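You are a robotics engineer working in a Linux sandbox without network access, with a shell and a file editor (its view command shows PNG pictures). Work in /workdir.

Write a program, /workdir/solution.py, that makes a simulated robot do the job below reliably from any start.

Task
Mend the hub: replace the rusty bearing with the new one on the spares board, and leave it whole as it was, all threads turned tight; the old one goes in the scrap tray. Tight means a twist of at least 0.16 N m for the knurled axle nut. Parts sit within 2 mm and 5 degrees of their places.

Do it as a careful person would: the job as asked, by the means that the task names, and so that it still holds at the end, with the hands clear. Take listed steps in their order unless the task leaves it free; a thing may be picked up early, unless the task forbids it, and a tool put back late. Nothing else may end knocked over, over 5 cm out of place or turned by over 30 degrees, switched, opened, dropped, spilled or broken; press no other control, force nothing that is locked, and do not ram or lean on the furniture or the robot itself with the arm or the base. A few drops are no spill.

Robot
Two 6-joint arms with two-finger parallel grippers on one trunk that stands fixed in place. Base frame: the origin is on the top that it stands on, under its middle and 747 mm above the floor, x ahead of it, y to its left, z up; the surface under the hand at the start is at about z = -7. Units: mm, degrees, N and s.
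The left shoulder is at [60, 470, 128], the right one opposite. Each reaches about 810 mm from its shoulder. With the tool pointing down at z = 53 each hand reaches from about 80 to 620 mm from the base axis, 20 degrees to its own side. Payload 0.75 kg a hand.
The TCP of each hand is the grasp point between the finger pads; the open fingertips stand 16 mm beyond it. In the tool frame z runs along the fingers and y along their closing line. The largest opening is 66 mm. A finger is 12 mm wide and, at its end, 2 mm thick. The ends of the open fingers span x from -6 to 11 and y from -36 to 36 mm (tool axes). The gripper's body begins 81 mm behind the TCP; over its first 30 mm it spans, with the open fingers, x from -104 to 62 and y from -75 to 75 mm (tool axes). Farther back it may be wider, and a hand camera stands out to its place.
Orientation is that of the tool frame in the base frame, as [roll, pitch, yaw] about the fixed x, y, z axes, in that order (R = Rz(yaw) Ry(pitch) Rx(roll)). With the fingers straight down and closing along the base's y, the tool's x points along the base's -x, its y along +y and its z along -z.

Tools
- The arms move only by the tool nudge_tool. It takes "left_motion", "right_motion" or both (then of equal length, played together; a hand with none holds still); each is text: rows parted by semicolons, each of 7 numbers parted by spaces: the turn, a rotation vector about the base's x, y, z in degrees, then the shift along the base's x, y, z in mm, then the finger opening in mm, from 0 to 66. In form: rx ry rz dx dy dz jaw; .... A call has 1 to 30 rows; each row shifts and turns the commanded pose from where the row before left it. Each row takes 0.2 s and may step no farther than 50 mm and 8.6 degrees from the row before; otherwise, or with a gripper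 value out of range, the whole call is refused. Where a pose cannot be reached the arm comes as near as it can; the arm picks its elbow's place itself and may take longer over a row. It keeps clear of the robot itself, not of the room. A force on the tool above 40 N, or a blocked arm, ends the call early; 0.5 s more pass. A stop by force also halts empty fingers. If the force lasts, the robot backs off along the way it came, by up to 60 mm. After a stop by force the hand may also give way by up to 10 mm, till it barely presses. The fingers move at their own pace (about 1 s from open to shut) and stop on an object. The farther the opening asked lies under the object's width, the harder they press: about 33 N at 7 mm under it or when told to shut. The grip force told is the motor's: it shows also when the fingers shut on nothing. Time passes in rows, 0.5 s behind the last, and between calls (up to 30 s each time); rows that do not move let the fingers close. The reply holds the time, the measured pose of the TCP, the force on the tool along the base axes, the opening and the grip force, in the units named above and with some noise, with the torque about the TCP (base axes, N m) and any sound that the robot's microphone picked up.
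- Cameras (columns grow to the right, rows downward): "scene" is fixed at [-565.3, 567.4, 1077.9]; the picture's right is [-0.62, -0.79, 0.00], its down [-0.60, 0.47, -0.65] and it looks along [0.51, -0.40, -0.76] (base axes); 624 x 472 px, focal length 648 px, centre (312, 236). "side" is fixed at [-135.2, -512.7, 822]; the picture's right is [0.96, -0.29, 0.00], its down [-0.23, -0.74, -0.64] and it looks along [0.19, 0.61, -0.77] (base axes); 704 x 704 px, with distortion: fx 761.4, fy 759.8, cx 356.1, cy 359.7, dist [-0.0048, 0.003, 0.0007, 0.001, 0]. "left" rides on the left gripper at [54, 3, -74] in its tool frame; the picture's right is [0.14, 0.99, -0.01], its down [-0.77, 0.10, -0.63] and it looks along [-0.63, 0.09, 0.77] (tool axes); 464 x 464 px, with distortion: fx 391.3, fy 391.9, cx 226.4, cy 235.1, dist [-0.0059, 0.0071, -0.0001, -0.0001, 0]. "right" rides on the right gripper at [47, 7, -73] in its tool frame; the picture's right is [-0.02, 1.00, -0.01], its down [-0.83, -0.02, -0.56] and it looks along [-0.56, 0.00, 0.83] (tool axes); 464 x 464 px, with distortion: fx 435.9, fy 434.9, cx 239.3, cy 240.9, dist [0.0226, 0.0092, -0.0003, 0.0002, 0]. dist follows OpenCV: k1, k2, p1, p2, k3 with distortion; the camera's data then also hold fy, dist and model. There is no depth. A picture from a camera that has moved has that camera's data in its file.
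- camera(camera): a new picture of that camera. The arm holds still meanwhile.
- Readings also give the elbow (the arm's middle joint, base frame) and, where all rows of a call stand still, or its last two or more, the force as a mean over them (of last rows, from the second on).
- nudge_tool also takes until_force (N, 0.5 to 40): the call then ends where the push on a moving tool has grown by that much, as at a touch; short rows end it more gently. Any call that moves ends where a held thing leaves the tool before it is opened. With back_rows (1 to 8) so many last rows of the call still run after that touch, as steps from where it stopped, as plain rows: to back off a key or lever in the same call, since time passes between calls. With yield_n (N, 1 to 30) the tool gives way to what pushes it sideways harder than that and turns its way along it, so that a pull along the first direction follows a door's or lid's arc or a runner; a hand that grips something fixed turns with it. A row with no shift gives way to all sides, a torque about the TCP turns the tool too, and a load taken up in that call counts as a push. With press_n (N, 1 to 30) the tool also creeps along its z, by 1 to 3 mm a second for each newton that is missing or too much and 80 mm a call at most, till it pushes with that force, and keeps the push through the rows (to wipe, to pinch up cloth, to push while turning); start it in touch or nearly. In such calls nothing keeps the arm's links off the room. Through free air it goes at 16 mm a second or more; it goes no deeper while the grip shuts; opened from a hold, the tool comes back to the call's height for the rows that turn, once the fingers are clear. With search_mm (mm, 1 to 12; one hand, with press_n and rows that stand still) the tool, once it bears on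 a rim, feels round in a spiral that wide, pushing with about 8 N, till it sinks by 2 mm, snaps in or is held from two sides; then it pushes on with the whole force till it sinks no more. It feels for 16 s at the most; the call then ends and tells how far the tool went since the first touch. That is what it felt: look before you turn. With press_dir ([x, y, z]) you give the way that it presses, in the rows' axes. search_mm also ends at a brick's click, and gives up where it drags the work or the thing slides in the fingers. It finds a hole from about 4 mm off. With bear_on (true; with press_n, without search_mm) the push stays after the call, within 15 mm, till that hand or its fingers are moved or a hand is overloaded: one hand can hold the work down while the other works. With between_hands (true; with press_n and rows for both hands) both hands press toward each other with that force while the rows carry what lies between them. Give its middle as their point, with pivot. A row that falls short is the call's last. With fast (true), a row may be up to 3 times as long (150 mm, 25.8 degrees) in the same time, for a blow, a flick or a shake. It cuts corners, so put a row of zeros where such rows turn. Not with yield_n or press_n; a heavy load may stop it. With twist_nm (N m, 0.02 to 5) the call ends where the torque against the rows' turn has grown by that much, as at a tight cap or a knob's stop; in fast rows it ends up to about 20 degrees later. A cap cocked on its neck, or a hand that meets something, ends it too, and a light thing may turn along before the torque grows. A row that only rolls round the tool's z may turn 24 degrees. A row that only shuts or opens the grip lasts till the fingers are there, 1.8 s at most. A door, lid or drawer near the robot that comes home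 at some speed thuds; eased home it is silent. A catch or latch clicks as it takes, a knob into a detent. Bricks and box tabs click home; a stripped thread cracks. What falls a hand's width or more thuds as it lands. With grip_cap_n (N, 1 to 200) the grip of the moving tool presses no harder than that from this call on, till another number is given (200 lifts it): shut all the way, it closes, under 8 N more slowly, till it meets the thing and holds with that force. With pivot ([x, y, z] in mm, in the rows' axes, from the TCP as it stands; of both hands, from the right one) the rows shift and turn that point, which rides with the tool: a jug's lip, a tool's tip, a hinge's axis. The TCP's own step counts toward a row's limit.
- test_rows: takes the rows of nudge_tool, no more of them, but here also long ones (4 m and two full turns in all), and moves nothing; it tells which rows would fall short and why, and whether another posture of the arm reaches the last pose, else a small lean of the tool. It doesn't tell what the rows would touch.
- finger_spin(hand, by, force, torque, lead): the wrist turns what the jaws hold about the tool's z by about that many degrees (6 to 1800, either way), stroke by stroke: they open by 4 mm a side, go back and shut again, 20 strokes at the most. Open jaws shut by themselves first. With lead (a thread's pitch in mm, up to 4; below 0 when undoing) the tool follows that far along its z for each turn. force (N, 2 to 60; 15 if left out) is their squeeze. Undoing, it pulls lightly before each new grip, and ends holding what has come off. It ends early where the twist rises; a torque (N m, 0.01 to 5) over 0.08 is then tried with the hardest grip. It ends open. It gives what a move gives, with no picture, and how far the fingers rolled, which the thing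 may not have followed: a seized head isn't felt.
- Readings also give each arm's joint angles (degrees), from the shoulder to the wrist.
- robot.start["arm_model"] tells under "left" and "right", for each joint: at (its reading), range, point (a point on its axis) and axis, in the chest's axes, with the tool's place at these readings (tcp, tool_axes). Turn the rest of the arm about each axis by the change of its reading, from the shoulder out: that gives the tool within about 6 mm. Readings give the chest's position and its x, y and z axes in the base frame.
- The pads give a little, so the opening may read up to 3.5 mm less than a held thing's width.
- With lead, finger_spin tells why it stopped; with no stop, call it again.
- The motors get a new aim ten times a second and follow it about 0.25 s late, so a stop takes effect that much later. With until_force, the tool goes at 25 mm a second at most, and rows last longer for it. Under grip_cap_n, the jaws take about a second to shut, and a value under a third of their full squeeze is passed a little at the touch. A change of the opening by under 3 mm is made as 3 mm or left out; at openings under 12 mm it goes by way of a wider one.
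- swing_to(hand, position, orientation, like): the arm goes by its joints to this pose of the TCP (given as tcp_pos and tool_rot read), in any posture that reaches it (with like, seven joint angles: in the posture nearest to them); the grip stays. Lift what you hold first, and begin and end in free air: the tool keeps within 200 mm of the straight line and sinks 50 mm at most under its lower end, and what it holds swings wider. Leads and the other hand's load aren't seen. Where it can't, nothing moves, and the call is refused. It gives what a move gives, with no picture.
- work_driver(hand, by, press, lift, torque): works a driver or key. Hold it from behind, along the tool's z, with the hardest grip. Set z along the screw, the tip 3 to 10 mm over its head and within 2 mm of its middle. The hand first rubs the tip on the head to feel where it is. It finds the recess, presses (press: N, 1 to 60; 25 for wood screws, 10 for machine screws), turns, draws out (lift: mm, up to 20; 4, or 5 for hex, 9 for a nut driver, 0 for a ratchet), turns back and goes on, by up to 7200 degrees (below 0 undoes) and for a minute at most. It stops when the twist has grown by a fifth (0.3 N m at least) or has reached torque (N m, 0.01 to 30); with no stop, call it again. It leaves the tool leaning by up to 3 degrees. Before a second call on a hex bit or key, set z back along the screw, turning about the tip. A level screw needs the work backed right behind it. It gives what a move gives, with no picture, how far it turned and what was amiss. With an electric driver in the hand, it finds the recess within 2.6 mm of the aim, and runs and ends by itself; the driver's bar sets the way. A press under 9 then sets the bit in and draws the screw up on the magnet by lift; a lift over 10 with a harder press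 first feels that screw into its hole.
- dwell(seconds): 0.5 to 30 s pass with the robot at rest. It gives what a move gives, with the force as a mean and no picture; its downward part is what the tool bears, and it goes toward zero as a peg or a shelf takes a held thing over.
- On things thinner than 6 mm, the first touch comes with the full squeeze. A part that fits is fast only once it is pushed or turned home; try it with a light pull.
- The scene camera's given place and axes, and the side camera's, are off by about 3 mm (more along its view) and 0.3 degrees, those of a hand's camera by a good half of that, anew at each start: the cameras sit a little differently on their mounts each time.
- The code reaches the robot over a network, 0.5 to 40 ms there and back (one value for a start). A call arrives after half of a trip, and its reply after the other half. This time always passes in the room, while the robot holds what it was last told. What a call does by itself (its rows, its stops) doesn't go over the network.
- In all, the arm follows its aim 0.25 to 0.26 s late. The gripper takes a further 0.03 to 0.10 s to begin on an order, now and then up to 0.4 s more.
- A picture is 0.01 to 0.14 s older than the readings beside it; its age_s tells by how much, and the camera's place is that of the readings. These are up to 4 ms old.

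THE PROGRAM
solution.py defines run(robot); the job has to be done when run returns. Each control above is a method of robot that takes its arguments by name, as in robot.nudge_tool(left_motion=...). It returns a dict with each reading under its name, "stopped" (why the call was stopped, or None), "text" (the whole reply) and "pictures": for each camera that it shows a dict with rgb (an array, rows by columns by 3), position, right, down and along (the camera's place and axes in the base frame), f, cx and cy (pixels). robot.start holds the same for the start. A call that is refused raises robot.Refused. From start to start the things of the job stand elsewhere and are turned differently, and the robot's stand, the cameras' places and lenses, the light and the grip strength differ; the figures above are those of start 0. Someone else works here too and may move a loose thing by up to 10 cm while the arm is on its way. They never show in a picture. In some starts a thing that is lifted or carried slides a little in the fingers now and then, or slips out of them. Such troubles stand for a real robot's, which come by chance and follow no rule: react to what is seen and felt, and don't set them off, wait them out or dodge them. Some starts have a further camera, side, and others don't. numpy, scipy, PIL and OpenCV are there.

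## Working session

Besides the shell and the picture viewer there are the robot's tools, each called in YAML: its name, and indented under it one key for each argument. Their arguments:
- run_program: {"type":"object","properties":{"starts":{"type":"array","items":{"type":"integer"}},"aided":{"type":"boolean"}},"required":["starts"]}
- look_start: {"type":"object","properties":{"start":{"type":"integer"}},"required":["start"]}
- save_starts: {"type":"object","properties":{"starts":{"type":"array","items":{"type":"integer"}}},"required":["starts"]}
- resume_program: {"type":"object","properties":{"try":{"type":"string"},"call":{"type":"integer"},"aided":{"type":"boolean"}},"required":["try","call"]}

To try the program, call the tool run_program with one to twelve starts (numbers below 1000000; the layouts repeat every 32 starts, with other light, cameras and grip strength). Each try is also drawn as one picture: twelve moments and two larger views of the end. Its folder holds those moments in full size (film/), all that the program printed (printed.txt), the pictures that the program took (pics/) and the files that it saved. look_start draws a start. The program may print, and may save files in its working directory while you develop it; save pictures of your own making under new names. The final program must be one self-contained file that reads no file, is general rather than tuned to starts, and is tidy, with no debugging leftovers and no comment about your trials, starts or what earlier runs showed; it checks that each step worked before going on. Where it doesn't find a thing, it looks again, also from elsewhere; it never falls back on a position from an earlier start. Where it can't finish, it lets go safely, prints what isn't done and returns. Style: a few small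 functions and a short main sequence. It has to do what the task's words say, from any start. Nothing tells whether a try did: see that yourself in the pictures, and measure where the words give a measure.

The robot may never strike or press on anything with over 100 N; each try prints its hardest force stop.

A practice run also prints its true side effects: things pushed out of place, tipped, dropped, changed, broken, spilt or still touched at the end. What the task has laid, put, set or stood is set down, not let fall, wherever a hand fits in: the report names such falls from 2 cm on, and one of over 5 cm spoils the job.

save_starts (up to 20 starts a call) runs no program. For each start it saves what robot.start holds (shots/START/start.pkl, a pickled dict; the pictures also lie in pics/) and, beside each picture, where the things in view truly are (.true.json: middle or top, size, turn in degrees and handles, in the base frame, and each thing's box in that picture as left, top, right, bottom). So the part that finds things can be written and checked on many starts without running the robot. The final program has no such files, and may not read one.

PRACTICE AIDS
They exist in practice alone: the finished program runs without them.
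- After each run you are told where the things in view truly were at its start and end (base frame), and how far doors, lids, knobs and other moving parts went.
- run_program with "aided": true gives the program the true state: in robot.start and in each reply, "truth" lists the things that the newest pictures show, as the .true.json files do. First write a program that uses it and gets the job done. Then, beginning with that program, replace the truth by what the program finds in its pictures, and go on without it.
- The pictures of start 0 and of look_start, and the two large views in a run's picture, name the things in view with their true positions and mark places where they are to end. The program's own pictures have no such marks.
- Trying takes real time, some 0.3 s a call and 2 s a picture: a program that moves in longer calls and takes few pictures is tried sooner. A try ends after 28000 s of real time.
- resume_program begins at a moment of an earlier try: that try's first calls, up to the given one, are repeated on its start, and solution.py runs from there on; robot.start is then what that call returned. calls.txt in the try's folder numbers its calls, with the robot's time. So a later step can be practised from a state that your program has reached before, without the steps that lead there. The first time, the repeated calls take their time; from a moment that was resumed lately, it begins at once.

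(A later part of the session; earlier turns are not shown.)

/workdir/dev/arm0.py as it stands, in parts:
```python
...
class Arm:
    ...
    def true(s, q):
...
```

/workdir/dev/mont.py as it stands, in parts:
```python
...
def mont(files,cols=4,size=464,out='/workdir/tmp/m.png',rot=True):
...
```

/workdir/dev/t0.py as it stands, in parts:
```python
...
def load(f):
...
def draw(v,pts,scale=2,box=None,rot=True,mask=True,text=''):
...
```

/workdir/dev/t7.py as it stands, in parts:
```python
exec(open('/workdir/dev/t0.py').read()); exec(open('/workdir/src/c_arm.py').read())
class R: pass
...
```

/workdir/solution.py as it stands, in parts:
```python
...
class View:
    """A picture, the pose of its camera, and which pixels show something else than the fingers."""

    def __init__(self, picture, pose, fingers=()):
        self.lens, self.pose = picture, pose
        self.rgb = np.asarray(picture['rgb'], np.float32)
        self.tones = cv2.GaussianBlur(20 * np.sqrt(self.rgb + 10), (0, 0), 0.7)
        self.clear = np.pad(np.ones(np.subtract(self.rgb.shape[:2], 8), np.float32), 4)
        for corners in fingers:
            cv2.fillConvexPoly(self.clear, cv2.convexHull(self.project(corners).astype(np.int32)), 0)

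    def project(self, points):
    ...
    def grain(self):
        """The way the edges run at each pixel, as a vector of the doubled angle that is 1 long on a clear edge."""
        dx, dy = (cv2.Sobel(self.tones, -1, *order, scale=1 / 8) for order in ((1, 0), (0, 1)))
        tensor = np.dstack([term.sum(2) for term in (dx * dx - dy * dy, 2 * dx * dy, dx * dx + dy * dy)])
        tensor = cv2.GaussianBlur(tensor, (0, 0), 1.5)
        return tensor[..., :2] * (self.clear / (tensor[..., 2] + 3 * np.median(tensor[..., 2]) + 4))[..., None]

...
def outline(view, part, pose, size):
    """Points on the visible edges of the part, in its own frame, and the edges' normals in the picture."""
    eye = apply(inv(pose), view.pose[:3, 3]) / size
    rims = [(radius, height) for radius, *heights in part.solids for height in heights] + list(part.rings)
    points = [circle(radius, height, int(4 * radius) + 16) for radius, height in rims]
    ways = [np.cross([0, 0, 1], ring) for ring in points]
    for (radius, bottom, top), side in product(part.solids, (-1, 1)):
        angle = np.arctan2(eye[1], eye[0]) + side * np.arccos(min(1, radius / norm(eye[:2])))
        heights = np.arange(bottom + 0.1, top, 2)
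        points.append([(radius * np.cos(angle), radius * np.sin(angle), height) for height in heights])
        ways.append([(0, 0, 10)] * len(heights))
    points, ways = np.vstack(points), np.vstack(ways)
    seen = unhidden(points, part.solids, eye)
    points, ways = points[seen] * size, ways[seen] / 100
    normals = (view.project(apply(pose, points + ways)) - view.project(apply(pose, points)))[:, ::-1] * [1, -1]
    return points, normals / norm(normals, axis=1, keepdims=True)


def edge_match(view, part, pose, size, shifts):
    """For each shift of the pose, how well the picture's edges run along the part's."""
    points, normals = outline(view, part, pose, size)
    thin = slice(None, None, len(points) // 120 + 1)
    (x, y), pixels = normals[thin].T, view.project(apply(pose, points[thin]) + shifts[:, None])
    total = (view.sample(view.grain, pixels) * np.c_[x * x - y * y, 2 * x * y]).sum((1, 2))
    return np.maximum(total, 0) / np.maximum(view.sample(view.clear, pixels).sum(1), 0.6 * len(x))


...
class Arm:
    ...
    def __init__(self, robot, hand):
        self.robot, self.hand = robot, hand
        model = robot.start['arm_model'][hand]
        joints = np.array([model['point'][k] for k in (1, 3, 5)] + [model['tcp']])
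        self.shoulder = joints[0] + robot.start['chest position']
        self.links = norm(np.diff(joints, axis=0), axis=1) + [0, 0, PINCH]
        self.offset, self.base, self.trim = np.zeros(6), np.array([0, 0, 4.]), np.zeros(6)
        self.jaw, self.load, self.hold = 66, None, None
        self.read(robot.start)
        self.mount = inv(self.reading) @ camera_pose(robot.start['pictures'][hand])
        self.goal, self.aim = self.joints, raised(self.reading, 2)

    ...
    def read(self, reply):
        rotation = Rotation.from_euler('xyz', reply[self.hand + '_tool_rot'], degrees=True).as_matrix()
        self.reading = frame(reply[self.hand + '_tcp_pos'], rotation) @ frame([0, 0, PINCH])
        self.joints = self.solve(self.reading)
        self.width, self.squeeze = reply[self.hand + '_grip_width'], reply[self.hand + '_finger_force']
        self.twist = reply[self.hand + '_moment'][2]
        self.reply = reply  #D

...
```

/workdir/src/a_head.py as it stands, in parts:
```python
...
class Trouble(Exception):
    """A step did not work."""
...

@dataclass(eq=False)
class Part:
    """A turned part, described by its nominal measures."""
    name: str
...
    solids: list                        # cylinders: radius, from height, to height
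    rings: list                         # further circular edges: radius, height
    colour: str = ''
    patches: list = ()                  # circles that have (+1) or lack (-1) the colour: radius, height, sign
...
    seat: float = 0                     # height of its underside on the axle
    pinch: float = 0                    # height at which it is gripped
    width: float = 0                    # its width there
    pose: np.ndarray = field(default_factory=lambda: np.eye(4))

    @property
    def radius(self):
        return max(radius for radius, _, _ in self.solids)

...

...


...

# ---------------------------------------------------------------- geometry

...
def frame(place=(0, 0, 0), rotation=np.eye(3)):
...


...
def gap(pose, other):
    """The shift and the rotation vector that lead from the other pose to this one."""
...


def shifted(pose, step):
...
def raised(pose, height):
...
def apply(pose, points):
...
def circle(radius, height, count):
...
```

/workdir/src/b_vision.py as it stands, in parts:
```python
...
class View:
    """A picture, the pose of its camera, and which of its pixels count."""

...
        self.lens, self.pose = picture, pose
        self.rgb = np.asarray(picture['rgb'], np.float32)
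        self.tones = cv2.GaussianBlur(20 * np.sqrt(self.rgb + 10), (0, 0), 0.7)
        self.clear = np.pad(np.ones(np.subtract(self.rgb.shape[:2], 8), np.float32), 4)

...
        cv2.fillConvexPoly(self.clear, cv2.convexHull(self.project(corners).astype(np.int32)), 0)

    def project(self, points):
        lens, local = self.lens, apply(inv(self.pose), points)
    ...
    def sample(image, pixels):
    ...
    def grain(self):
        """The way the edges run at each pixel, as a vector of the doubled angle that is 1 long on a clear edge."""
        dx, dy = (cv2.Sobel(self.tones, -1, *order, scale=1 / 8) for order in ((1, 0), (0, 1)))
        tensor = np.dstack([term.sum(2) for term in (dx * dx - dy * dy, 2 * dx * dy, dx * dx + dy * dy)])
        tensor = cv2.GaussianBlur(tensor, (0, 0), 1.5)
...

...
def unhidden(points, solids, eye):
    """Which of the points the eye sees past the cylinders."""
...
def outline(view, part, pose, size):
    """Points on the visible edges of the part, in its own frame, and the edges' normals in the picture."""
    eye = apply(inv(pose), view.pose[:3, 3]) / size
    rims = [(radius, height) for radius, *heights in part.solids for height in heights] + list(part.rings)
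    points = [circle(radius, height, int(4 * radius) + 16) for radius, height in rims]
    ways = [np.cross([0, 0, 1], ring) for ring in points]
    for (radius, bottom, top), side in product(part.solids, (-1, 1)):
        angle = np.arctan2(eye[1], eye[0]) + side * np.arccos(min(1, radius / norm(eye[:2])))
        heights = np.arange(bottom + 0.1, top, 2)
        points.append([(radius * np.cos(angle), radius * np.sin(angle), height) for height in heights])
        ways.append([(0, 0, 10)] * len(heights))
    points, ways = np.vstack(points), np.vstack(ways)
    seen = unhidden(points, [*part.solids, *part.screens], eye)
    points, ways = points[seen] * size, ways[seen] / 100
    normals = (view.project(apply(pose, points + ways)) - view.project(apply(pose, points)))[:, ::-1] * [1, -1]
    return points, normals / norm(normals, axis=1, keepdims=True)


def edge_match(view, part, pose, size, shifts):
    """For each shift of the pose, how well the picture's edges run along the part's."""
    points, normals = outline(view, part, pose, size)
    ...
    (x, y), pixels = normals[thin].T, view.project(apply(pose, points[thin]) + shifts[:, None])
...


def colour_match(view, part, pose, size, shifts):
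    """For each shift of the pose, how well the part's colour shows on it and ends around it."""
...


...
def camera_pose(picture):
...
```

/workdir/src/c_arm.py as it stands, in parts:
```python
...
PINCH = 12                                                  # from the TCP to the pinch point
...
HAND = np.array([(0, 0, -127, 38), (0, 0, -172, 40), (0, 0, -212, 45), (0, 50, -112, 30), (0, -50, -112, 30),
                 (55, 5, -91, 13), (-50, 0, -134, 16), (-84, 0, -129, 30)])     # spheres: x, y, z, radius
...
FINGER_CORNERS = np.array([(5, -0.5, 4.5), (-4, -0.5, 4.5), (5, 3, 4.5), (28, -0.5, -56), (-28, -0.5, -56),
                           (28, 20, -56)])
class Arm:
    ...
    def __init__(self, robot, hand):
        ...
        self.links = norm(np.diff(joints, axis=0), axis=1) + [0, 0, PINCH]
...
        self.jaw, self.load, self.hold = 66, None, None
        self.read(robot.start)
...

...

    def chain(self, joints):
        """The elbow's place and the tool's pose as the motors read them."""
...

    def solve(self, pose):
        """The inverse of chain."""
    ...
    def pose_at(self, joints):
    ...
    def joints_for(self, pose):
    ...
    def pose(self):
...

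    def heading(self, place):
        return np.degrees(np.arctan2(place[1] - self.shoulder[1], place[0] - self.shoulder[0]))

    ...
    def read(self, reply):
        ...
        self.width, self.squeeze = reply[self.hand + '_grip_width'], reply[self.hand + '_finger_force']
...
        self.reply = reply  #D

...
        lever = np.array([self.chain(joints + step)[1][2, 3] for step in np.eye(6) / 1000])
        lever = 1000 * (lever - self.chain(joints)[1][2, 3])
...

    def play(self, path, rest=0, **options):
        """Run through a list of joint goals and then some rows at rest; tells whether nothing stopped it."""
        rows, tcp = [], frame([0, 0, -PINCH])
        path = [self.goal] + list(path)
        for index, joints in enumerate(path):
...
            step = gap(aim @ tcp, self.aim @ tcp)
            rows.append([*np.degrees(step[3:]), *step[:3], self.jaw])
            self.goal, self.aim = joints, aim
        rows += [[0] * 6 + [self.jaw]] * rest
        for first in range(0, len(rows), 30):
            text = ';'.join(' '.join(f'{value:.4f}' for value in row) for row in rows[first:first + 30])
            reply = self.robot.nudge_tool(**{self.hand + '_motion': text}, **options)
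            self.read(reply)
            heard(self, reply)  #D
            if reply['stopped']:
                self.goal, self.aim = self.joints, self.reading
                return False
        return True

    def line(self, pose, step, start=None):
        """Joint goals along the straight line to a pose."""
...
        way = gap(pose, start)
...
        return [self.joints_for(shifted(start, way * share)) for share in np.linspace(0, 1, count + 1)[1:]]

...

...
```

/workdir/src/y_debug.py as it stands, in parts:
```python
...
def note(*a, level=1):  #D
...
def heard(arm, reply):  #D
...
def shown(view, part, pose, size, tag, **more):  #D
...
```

```bash
cd /workdir && cat runs/025_start1/pics/$(ls runs/025_start1/pics | grep left.json | tail -1) && python3 - <<'EOF'
import re
def sub(f,a,b):
    s=open(f).read(); assert a in s,(f,a); open(f,'w').write(s.replace(a,b,1))
def between(f,a,b,new):
    s=open(f).read(); i=s.index(a); j=s.index(b,i) if b else len(s); open(f,'w').write(s[:i]+new+s[j:])
f='src/a_head.py'
between(f,'@dataclass','# ---------------------------------------------------------------- geometry','''@dataclass(eq=False)
class Part:
    """A turned part, described by its nominal measures."""
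    name: str
    height: float
    solids: list                        # cylinders: radius, from height, to height
    rings: list                         # further circular edges: radius, height
    colour: str = ''
    patches: list = ()                  # circles that have (+1) or lack (-1) the colour: radius, height, sign
    screens: list = ()                  # cylinders of other parts that hide some of this one
    seat: float = 0                     # height of its underside on the axle
    pinch: float = 0                    # height at which it is gripped
    width: float = 0                    # its width there
    pose: np.ndarray = field(default_factory=lambda: np.eye(4))

    @property
    def radius(self):
        return max(radius for radius, _, _ in self.solids)

    def solids_of(self, others):
        """The cylinders of other parts on the axle, in this part's frame."""
        return [(radius, low + part.seat - self.seat, high + part.seat - self.seat)
                for part in others for radius, low, high in part.solids]

    def joined(self, others):
        """This part and others on the axle as one."""
        rings = [(radius, height + part.seat - self.seat) for part in others for radius, height in part.rings]
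        top = max(part.seat + part.height for part in [self, *others])
        return replace(self, height=top - self.seat, solids=self.solids + self.solids_of(others),
                       rings=self.rings + rings)


PITCH, LOWER_SEAT, UPPER_SEAT, FLANGE_TOP = 2, 48, 114, 111
AXLE = Part('axle', 148, [(20, 30, 36), (10, 36, 48), (5.5, 48, 147.5)], [])
BEARING = Part('bearing', 10, [(16, 0.3, 9.45)], [(6, 9.45), (8.9, 10), (13.45, 10)], 'blue',
               [(10.3, 10, 1), (12.2, 10, 1), (21, 10, -1)], seat=UPPER_SEAT, pinch=7.5, width=32)
RUSTY = replace(BEARING, name='rusty bearing', colour='rust', patches=[(9, 10, 1), (14, 10, 1), (24, 10, -1)], pinch=9.5)
SPACER = Part('spacer tube', 56, [(8.5, 0.3, 55.7)], [(6, 55.7)], seat=58, pinch=48, width=17)
SHELL = Part('hub shell', 64, [(19.4, 0, 7.3), (27.8, 7.3, 10.2), (15, 10.2, 53.8), (27.8, 53.8, 56.7), (19.4, 56.7, 63.6)],
             [], 'red', [(25, 57, 1), (22, 10, 1), (12, 32, 1), (48, 32, -1)], seat=54, pinch=62.5, width=39)
CAP = Part('dust cap', 13, [(17, 0.3, 3.2), (10.3, 3.2, 12.6)], [(6.3, 12.6)], seat=124, pinch=9, width=20)
NUT = Part('axle nut', 12, [(13.2, 0.3, 11.4)], [(6.05, 11.4)], seat=137, pinch=6.5, width=26.5)
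TRAY = Part('scrap tray', 21, [(70, 0, 21)], [], 'yellow', [(15, 4, 1), (30, 4, 1), (44, 12, 1), (72, 12, -1)])


''')
f='src/b_vision.py'
sub(f,"unhidden(points, part.solids, eye)\n    points,","unhidden(points, [*part.solids, *part.screens], eye)\n    points,")
sub(f,"def __init__(self, picture, pose, fingers=()):","def __init__(self, picture, pose):")
sub(f,'''        for corners in fingers:
            cv2.fillConvexPoly(self.clear, cv2.convexHull(self.project(corners).astype(np.int32)), 0)
''','''
    def hide(self, corners):
        """Disregard the pixels that a convex body covers."""
        cv2.fillConvexPoly(self.clear, cv2.convexHull(self.project(corners).astype(np.int32)), 0)
''')
sub(f,'which pixels show something else than the fingers','which of its pixels count')
sub(f,"return tensor[..., :2] * (self.clear / (tensor[..., 2] + 3 * np.median(tensor[..., 2]) + 4))[..., None]","return tensor[..., :2] / (tensor[..., 2:] + 3 * np.median(tensor[..., 2]) + 4)")
between(f,"    total = (view.sample(view.grain","def colour_match",'''    seen = view.sample(view.clear, pixels)
    total = ((view.sample(view.grain, pixels) * np.c_[x * x - y * y, 2 * x * y]).sum(2) * seen).sum(1)
    return np.maximum(total, 0) / np.maximum(seen.sum(1), 0.6 * len(x))


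''')
f='src/c_arm.py'
between(f,"SAG = ","HAND = ",'''SAG = np.radians([0, 22, 13, 13, 13, 0]) / 10000            # of each joint, per mm of lever
GIVE = 0.001 / np.array([43, 265, 227, 10, 37, 10])         # and per mm of lever and N on the tool
FRICTION = np.radians([0.14, 0, 0.39, 0.16, 0.18, 0.15])    # how far a joint's aim must lead to move it
LOADED = np.radians([0, 0.0017, 0, 0, 0, 0])                # and how much more per mm of lever
LIMITS = np.radians([[-170, -88, 14, -85, -100, -175], [170, 78, 165, 85, 122, 175]])
''')
between(f,"        self.offset, self.base, self.trim","    def chain",'''        self.offset, self.base = np.zeros(6), np.array([0, 0, 4.])
        self.trim, self.lead, self.pull = np.zeros(6), np.zeros(6), 0
        self.jaw, self.load, self.hold = 66, None, None
        self.read(robot.start)
        self.mount = self.bracket = inv(self.reading) @ camera_pose(robot.start['pictures'][hand])
        self.goal, self.aim = self.joints, raised(self.reading, 6)

    def wake(self):
        """Command a known pose, from which all later steps count."""
        angles = Rotation.from_matrix(self.aim[:3, :3]).as_euler('xyz', degrees=True)
        self.read(self.robot.swing_to(hand=self.hand, position=apply(self.aim, [0, 0, -PINCH]).tolist(),
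                                      orientation=angles.tolist(), like=self.robot.start[self.hand + '_joint angles']))

''')
sub(f,"self.twist = reply[self.hand + '_moment'][2]","self.force, self.twist = reply[self.hand + '_force'][2], reply[self.hand + '_moment'][2]")
between(f,"    def play(",None,'''    def aim_for(self, joints):
        """The pose to command so that the joints come to these angles, and pull up with the set force."""
        lever = np.array([self.chain(joints + step)[1][2, 3] for step in np.eye(6) / 1000])
        lever = 1000 * (lever - self.chain(joints)[1][2, 3])
        lead = (FRICTION + LOADED * abs(lever)) * self.lead
        return self.chain(joints + self.trim + lead + (SAG + GIVE * self.pull) * lever)[1]

    def play(self, path, rest=0, **options):
        """Run through a list of joint goals and then some rows at rest; tells whether nothing stopped it."""
        rows, tcp = [], frame([0, 0, -PINCH])
        path = [self.goal] + list(path)
        for index, joints in enumerate(path):
            ahead = path[min(index + 2, len(path) - 1)] - self.goal
            self.lead = np.clip(self.lead + ahead / np.radians(0.16), -1, 1)
            aim = self.aim_for(joints)
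            step = gap(aim @ tcp, self.aim @ tcp)
            rows.append([*np.degrees(step[3:]), *step[:3], self.jaw])
            self.goal, self.aim = joints, aim
        rows += [[0] * 6 + [self.jaw]] * rest
        for first in range(0, len(rows), 30):
            text = ';'.join(' '.join(f'{value:.4f}' for value in row) for row in rows[first:first + 30])
            reply = self.robot.nudge_tool(**{self.hand + '_motion': text}, **options)
            self.read(reply)
            heard(self, reply)  #D
            if reply['stopped']:
                self.goal, self.aim = self.joints, self.reading
                return False
        return True

    def line(self, pose, step, start=None):
        """Joint goals along the straight line to a pose."""
        start = self.target if start is None else start
        way = gap(pose, start)
        count = int(max(norm(way[:3]) / step, norm(way[3:]) / np.radians(5))) + 1
        return [self.joints_for(shifted(start, way * share)) for share in np.linspace(0, 1, count + 1)[1:]]

    def move(self, pose, step=8):
        if not self.play(self.line(pose, step)):
            raise Trouble(f'the {self.hand} arm was stopped on its way')

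    def creep(self, pose, stride=1, force=4):
        """Inch straight up or down to a pose, unless the resistance grows by force first; gives the mm left."""
        way = np.sign(self.pose[2, 3] - pose[2, 3])
        height, left, free = way * (self.target[2, 3] - pose[2, 3]), abs(self.pose[2, 3] - pose[2, 3]), [8 - way]
        trace = []  #D
        while left > 0.4 and height > -10:
            height -= np.clip(left / 3, 1, stride)
            astray = gap(self.target, self.pose) * [1, 1, 0, 0.5, 0.5, 0.5]
            self.trim = np.clip(self.trim + self.joints_for(shifted(self.target, astray / 2)) - self.goal, -0.03, 0.03)
            went = self.play(self.line(raised(pose, way * height), 3))
            before, left = left, way * (self.pose[2, 3] - pose[2, 3])
            trace.append('%.1f/%.0f' % (left, way * self.force))  #D
            if before - left > 0.6:
                free.append(way * self.force)
            if not went or way * self.force > np.median(free) + force:
                break
        note('   creep', int(way), ' '.join(trace), 'aim', round(height, 1), gap(self.pose, pose)[:2], level=2)  #D
        return left

    def relax(self):
        """Stay at the present height without pushing."""
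        self.lead = np.zeros(6)
        self.goal = self.joints_for(raised(self.target, self.pose[2, 3] - self.target[2, 3]))
        self.play([])

    def grip(self, jaw):
        self.jaw = min(jaw, 66)
        self.relax()
        self.play([], rest=1)

    def roll(self, angle, rise=0, step=22, **options):
        """Turn the last joint to an angle, while the tool rises."""
        end = self.joints_for(raised(self.target, rise))
        end[5] = np.radians(angle)
        count = int(np.degrees(abs(end[5] - self.goal[5])) / step) + 1
        return self.play(np.linspace(self.goal, end, count + 1)[1:], fast=step > 8, **options)

    def view(self):
        picture = self.robot.camera(camera=self.hand)['pictures'][self.hand]
        self.joints = self.solve(camera_pose(picture) @ inv(self.bracket))
        view = View(picture, self.pose @ self.mount)
        for side in (1, -1):
            view.hide(apply(self.pose, (FINGER_CORNERS + [0, self.width / 2, 0]) * [1, side, 1]))
        return view


''')
sub(f,'''    def heading(''','''    @property
    def target(self):
        return self.pose_at(self.goal)

    def heading(''')
EOF
cat > dev/ed.py <<'EOF'
import glob
def _f(f): return glob.glob('/workdir/src/%s_*.py'%f)[0] if len(f)==1 else f
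def sub(f,a,b):
    f=_f(f); s=open(f).read(); assert s.count(a)==1,(f,a,s.count(a)); open(f,'w').write(s.replace(a,b,1))
def between(f,a,b,new):
    f=_f(f); s=open(f).read(); i=s.index(a); j=s.index(b,i) if b else len(s); open(f,'w').write(s[:i]+new+s[j:])
EOF
cat > dev/t9.py <<'EOF'
exec(open('/workdir/dev/t0.py').read())
def looks(d):
    fs=[f for f in sorted(glob.glob(d+'/pics/*.png'),key=lambda f:int(os.path.basename(f).split('_')[0])) if '/000_' not in f]
    if not os.path.exists(d+'/shown.pkl'): return
    for s in pickle.load(open(d+'/shown.pkl','rb')):
        s['file']=fs[s['n']]; yield s
def view_of(s):
    v=View(load(s['file']),s['cam']); v.clear=np.unpackbits(s['clear'])[:v.clear.size].reshape(v.clear.shape).astype(np.float32); return v
if __name__=='__main__':
  for d in sorted(glob.glob('runs/025*')):
    for hand in ('left','right'):
        H=[];B=[]
        for s in looks(d):
            if hand not in s['file']: continue
            v=view_of(s); p=circle(26,57,40); eye=apply(inv(s['pose']),v.pose[:3,3]); p=p[p[:,:2]@eye[:2]>0]
            u=v.project(apply(s['pose'],p*s['size']))[None]; ok=v.sample(v.clear,u)[0]>.9
            H.append(np.array([v.sample(h,u)[0][ok] for h in v.hues]).T); B.append([np.median(h[v.clear>0]) for h in v.hues])
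        H=np.vstack(H); print(d[9:],hand,np.percentile(H,[10,50,90],axis=0).T.ravel(),np.percentile(H[:,1]/H[:,0],[10,50]),np.median(B,0))
EOF
python3 dev/t9.py
```

```text
{"position": [218.1, 187.1, 308.1], "right": [0.9273, -0.3738, 0.0158], "down": [-0.3016, -0.722, 0.6227], "along": [-0.2213, -0.5822, -0.7823], "f": 429.5, "cx": 227.1, "cy": 234.2, "fy": 428.3, "dist": [-0.0054, 0.0127, -0.0007, -0.0002, 0], "model": "radial", "age_s": 0.116}start1 left [ 0.48  0.92  0.99 -0.45 -0.33 -0.04  3.73  3.9   5.01] [-0.46 -0.36] [-0.14  0.01  4.78]
start1 right [ 0.78  1.05  1.11 -0.3  -0.23 -0.07  3.63  3.84  4.68] [-0.28 -0.22] [-0.17 -0.06  4.88]
start10 left [ 0.96  1.28  1.38 -0.31 -0.21 -0.07  3.65  3.86  4.62] [-0.23 -0.18] [-0.02 -0.12  4.99]
start10 right [ 0.77  1.06  1.11 -0.4  -0.32 -0.14  3.67  3.83  4.6 ] [-0.36 -0.3 ] [-0.06 -0.08  4.72]
start17 left [ 0.78  1.23  1.36 -0.08 -0.04  0.03  3.74  3.98  4.76] [-0.06 -0.04] [-0.01 -0.08  5.14]
start17 right [ 0.8   1.27  1.36 -0.05 -0.01  0.05  3.71  3.86  4.77] [-0.04 -0.01] [-0.15 -0.1   5.2 ]
start2 left [ 0.58  1.05  1.15 -0.36 -0.28 -0.12  3.79  4.08  4.98] [-0.34 -0.28] [-0.17 -0.16  4.96]
start2 right [ 0.54  1.01  1.05 -0.24 -0.19 -0.05  3.74  3.9   4.97] [-0.23 -0.2 ] [-0.23 -0.11  4.82]
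start26 left [ 0.44  0.97  1.04 -0.07 -0.02  0.03  3.71  3.9   4.96] [-0.07 -0.02] [-0.21  0.04  4.88]
start26 right [ 0.69  1.03  1.09 -0.09 -0.07 -0.01  3.66  3.92  4.8 ] [-0.09 -0.07] [-0.08 -0.05  4.92]
start29 left [ 0.54  0.99  1.04 -0.2  -0.14 -0.02  3.79  4.    5.04] [-0.19 -0.14] [-0.2   0.03  5.  ]
start29 right [ 0.82  0.97  1.02 -0.17 -0.12 -0.02  3.78  3.97  4.64] [-0.17 -0.12] [-0.16  0.09  4.99]
start4 left [ 0.59  0.96  1.08 -0.44 -0.31 -0.09  3.7   4.02  4.97] [-0.41 -0.32] [-0.2  -0.01  5.03]
start4 right [ 0.64  1.18  1.23 -0.06 -0.01  0.05  3.72  3.87  4.93] [-0.05 -0.01] [-0.11  0.01  4.96]
start8 left [0.96 1.1  1.17 0.15 0.17 0.2  3.57 3.74 4.4 ] [0.14 0.16] [-0.1   0.03  4.94]
start8 right [ 0.64  1.07  1.16 -0.1  -0.05  0.03  3.67  4.    4.93] [-0.09 -0.05] [-0.04 -0.01  5.03]
```

```bash
cd /workdir && cat > dev/t10.py <<'EOF'
__name__='x'; exec(open('/workdir/dev/t9.py').read())
ims=[]
for d in sorted(glob.glob('runs/025*')):
    for hand in ('left','right'):
        H=[];B=[]
        for s in looks(d):
            if hand not in s['file']: continue
            v=view_of(s); p=circle(26,57,40); eye=apply(inv(s['pose']),v.pose[:3,3]); p=p[p[:,:2]@eye[:2]>0]
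            m=cv2.erode(1-v.clear,np.ones((25,25)))>0
            g=np.median(np.log(cv2.blur(v.rgb,(5,5))[m]+1)-np.log(cv2.blur(v.rgb,(5,5))[m][:,1:2]+1),0); B.append([*g[[0,2]],np.median(v.rgb[m][:,1])])
            if len(B)==3 and len(ims)<8: ims.append(draw(v,[],1))
            v.rgb=v.rgb/np.exp(g)
            u=v.project(apply(s['pose'],p*s['size']))[None]; ok=v.sample(v.clear,u)[0]>.9
            H.append(np.array([v.sample(h,u)[0][ok] for h in v.hues]).T)
        H=np.vstack(H); print(d[9:],hand,np.percentile(H,[10,50,90],axis=0).T[:2].ravel(),np.median(B,0),np.std(B,0))
mont(ims,4,400,rot=False)
EOF
python3 dev/t10.py
```

```text
start1 left [ 0.49  0.92  0.98 -0.46 -0.35 -0.07] [ 0.    0.02 43.  ] [0.   0.01 2.54]
start1 right [ 0.82  1.09  1.16 -0.27 -0.2  -0.01] [-0.05 -0.05 40.  ] [0.   0.01 2.24]
start10 left [ 0.91  1.23  1.33 -0.26 -0.16 -0.  ] [ 0.05 -0.08 49.5 ] [0.01 0.01 3.03]
start10 right [ 0.76  1.04  1.1  -0.37 -0.29 -0.1 ] [ 0.02 -0.04 45.  ] [0.01 0.01 5.15]
start17 left [ 0.71  1.17  1.3  -0.03  0.01  0.09] [ 0.07 -0.07 51.5 ] [0.   0.01 2.38]
start17 right [0.75 1.22 1.31 0.01 0.05 0.11] [ 0.05 -0.08 49.  ] [0.01 0.02 4.61]
start2 left [ 0.6   1.05  1.16 -0.28 -0.18  0.  ] [-0.01 -0.13 56.  ] [0.01 0.01 6.1 ]
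start2 right [ 0.59  1.06  1.09 -0.18 -0.13  0.02] [-0.05 -0.09 44.  ] [0.01 0.01 4.78]
start26 left [ 0.46  0.99  1.06 -0.08 -0.03  0.02] [-0.02  0.02 44.  ] [0.   0.01 3.82]
start26 right [ 0.67  1.02  1.07 -0.03  0.01  0.07] [ 0.02 -0.09 41.5 ] [0.01 0.   2.38]
start29 left [ 0.52  0.97  1.03 -0.2  -0.14 -0.03] [ 0.02  0.   53.5 ] [0.   0.01 5.61]
start29 right [ 0.77  0.92  0.97 -0.21 -0.16 -0.07] [ 0.06  0.06 44.5 ] [0.01 0.01 4.62]
start4 left [ 0.65  1.02  1.14 -0.42 -0.29 -0.06] [-0.06 -0.03 45.5 ] [0.  0.  6.5]
start4 right [ 0.66  1.18  1.24 -0.07 -0.02  0.04] [-0.01  0.01 46.5 ] [0.01 0.02 4.08]
start8 left [0.91 1.05 1.12 0.13 0.16 0.2 ] [ 0.06  0.01 32.  ] [0.01 0.01 3.94]
start8 right [ 0.65  1.08  1.16 -0.06  0.    0.09] [-0.01 -0.06 37.  ] [0.01 0.   2.59]
```

View /workdir/tmp/m.png

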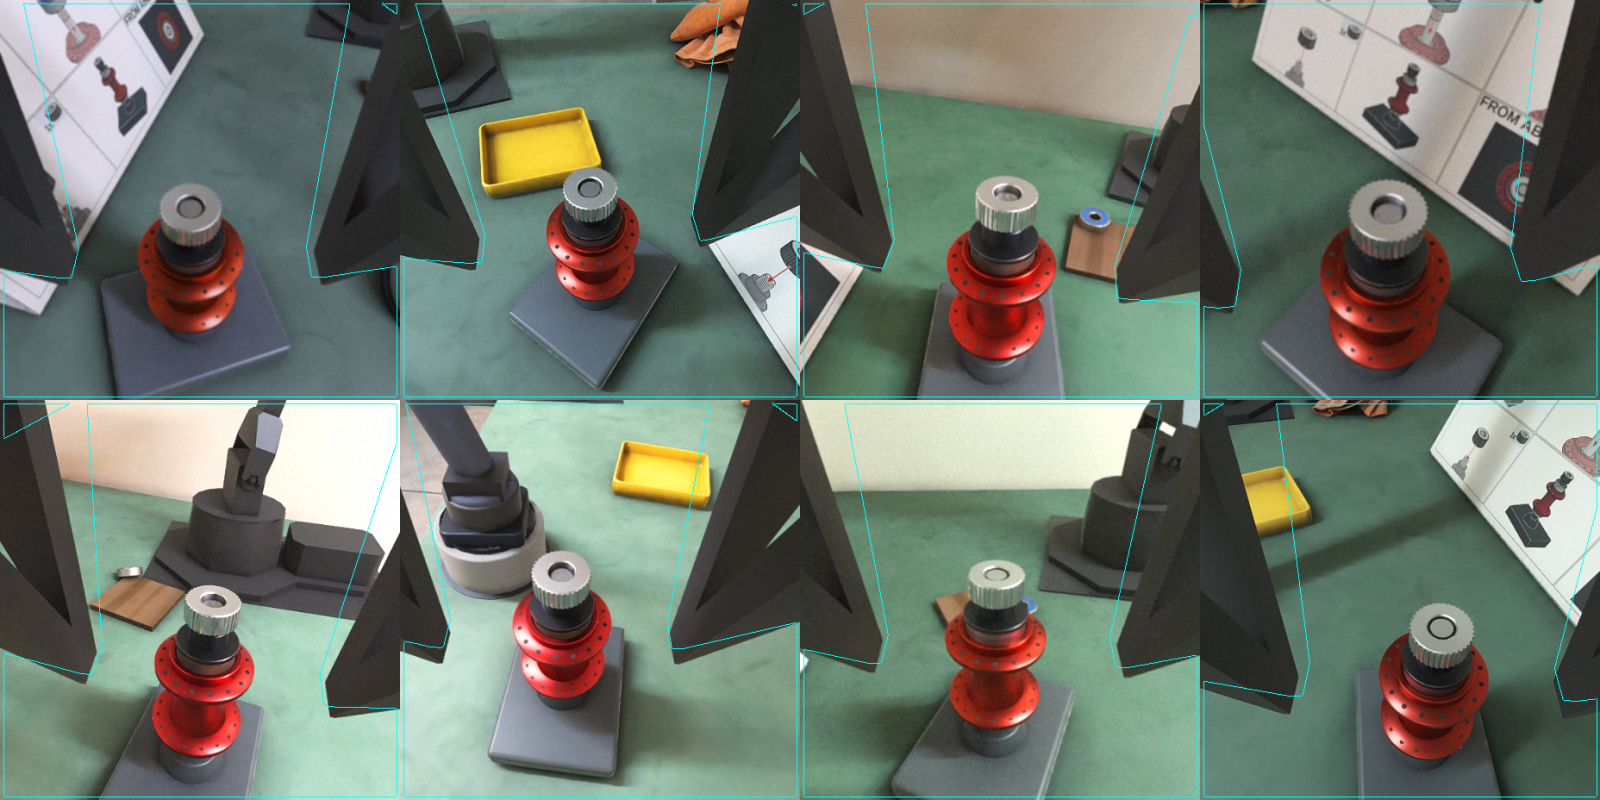

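```bash
cd /workdir && python3 - <<'EOF'
import json,glob,numpy as np
for s in range(32):
    T={}
    for f in glob.glob('/workdir/shots/%d/pics/*.true.json'%s):
        for t in json.load(open(f))['things']:
            if 'centre' in t: T[t['name']+str(t['centre'][2]>50)[0]]=t
    b=T.get('bearingF'); st=T['axle standT']; g=lambda n:[int(v) for v in T[n]['centre'][:2]] if n in T else None
    print(s,g('axle standT'),g('scrap trayF'),g('bearingF'),b and (b['tilt'],b['foot_top_z'][0]-st['foot_top_z'][0]),end=' | ')
EOF
```

```text
0 [124, -10] [31, 247] [26, -232] (0, 8.0) | 1 [188, 82] [180, 251] [67, -260] (0, 9.0) | 2 [181, -166] None [181, -310] (0, 8.0) | 3 [148, -17] [90, 241] [126, -285] (0, 0.0) | 4 [128, -162] None [147, -337] (0, 9.0) | 5 [147, 40] [88, 210] [12, -276] (0, 0.0) | 6 [178, -79] None [199, -321] (0, 7.0) | 7 [118, 0] [34, 216] [81, -286] (0, 0.0) | 8 [159, 177] None [9, 315] (0, 9.0) | 9 [167, 61] None [40, -294] (0, 0.0) | 10 [208, -99] None [174, -292] (0, 8.0) | 11 [178, -152] None [204, -359] (0, 0.0) | 12 [205, -134] None [103, 250] (0, 9.0) | 13 [132, 46] [144, 214] [209, -228] (0, 9.0) | 14 [121, -66] [266, 227] [202, -278] (0, 9.0) | 15 [158, 18] [219, 226] [180, -187] (0, 0.0) | 16 [156, -104] [179, 205] [98, -252] (0, 0.0) | 17 [69, -148] None [181, -376] (29, 0.0) | 18 [142, -26] [176, 177] [90, -344] (0, 0.0) | 19 [150, -143] None [259, -283] (0, 8.0) | 20 [166, -60] [174, 237] [118, -245] (0, 8.0) | 21 [200, -38] [199, 150] [183, -331] (0, 8.0) | 22 [139, -29] None [108, -203] (0, 7.0) | 23 [180, 53] [124, 203] [81, -230] (0, 7.0) | 24 [68, -141] [135, 258] [223, -225] (0, 7.0) | 25 [171, -46] [14, -199] [76, 322] (0, 0.0) | 26 [236, 90] [162, 250] [206, -296] (0, 8.0) | 27 [191, 0] [86, 216] [213, -192] (22, -3.0) | 28 [144, 60] [128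, 282] [186, -235] (0, 8.0) | 29 [171, -84] None [117, -301] (0, 0.0) | 30 [104, 110] [179, 278] [110, -240] (0, 7.0) | 31 [169, -123] None [237, -378] (0, 8.0) | 
```

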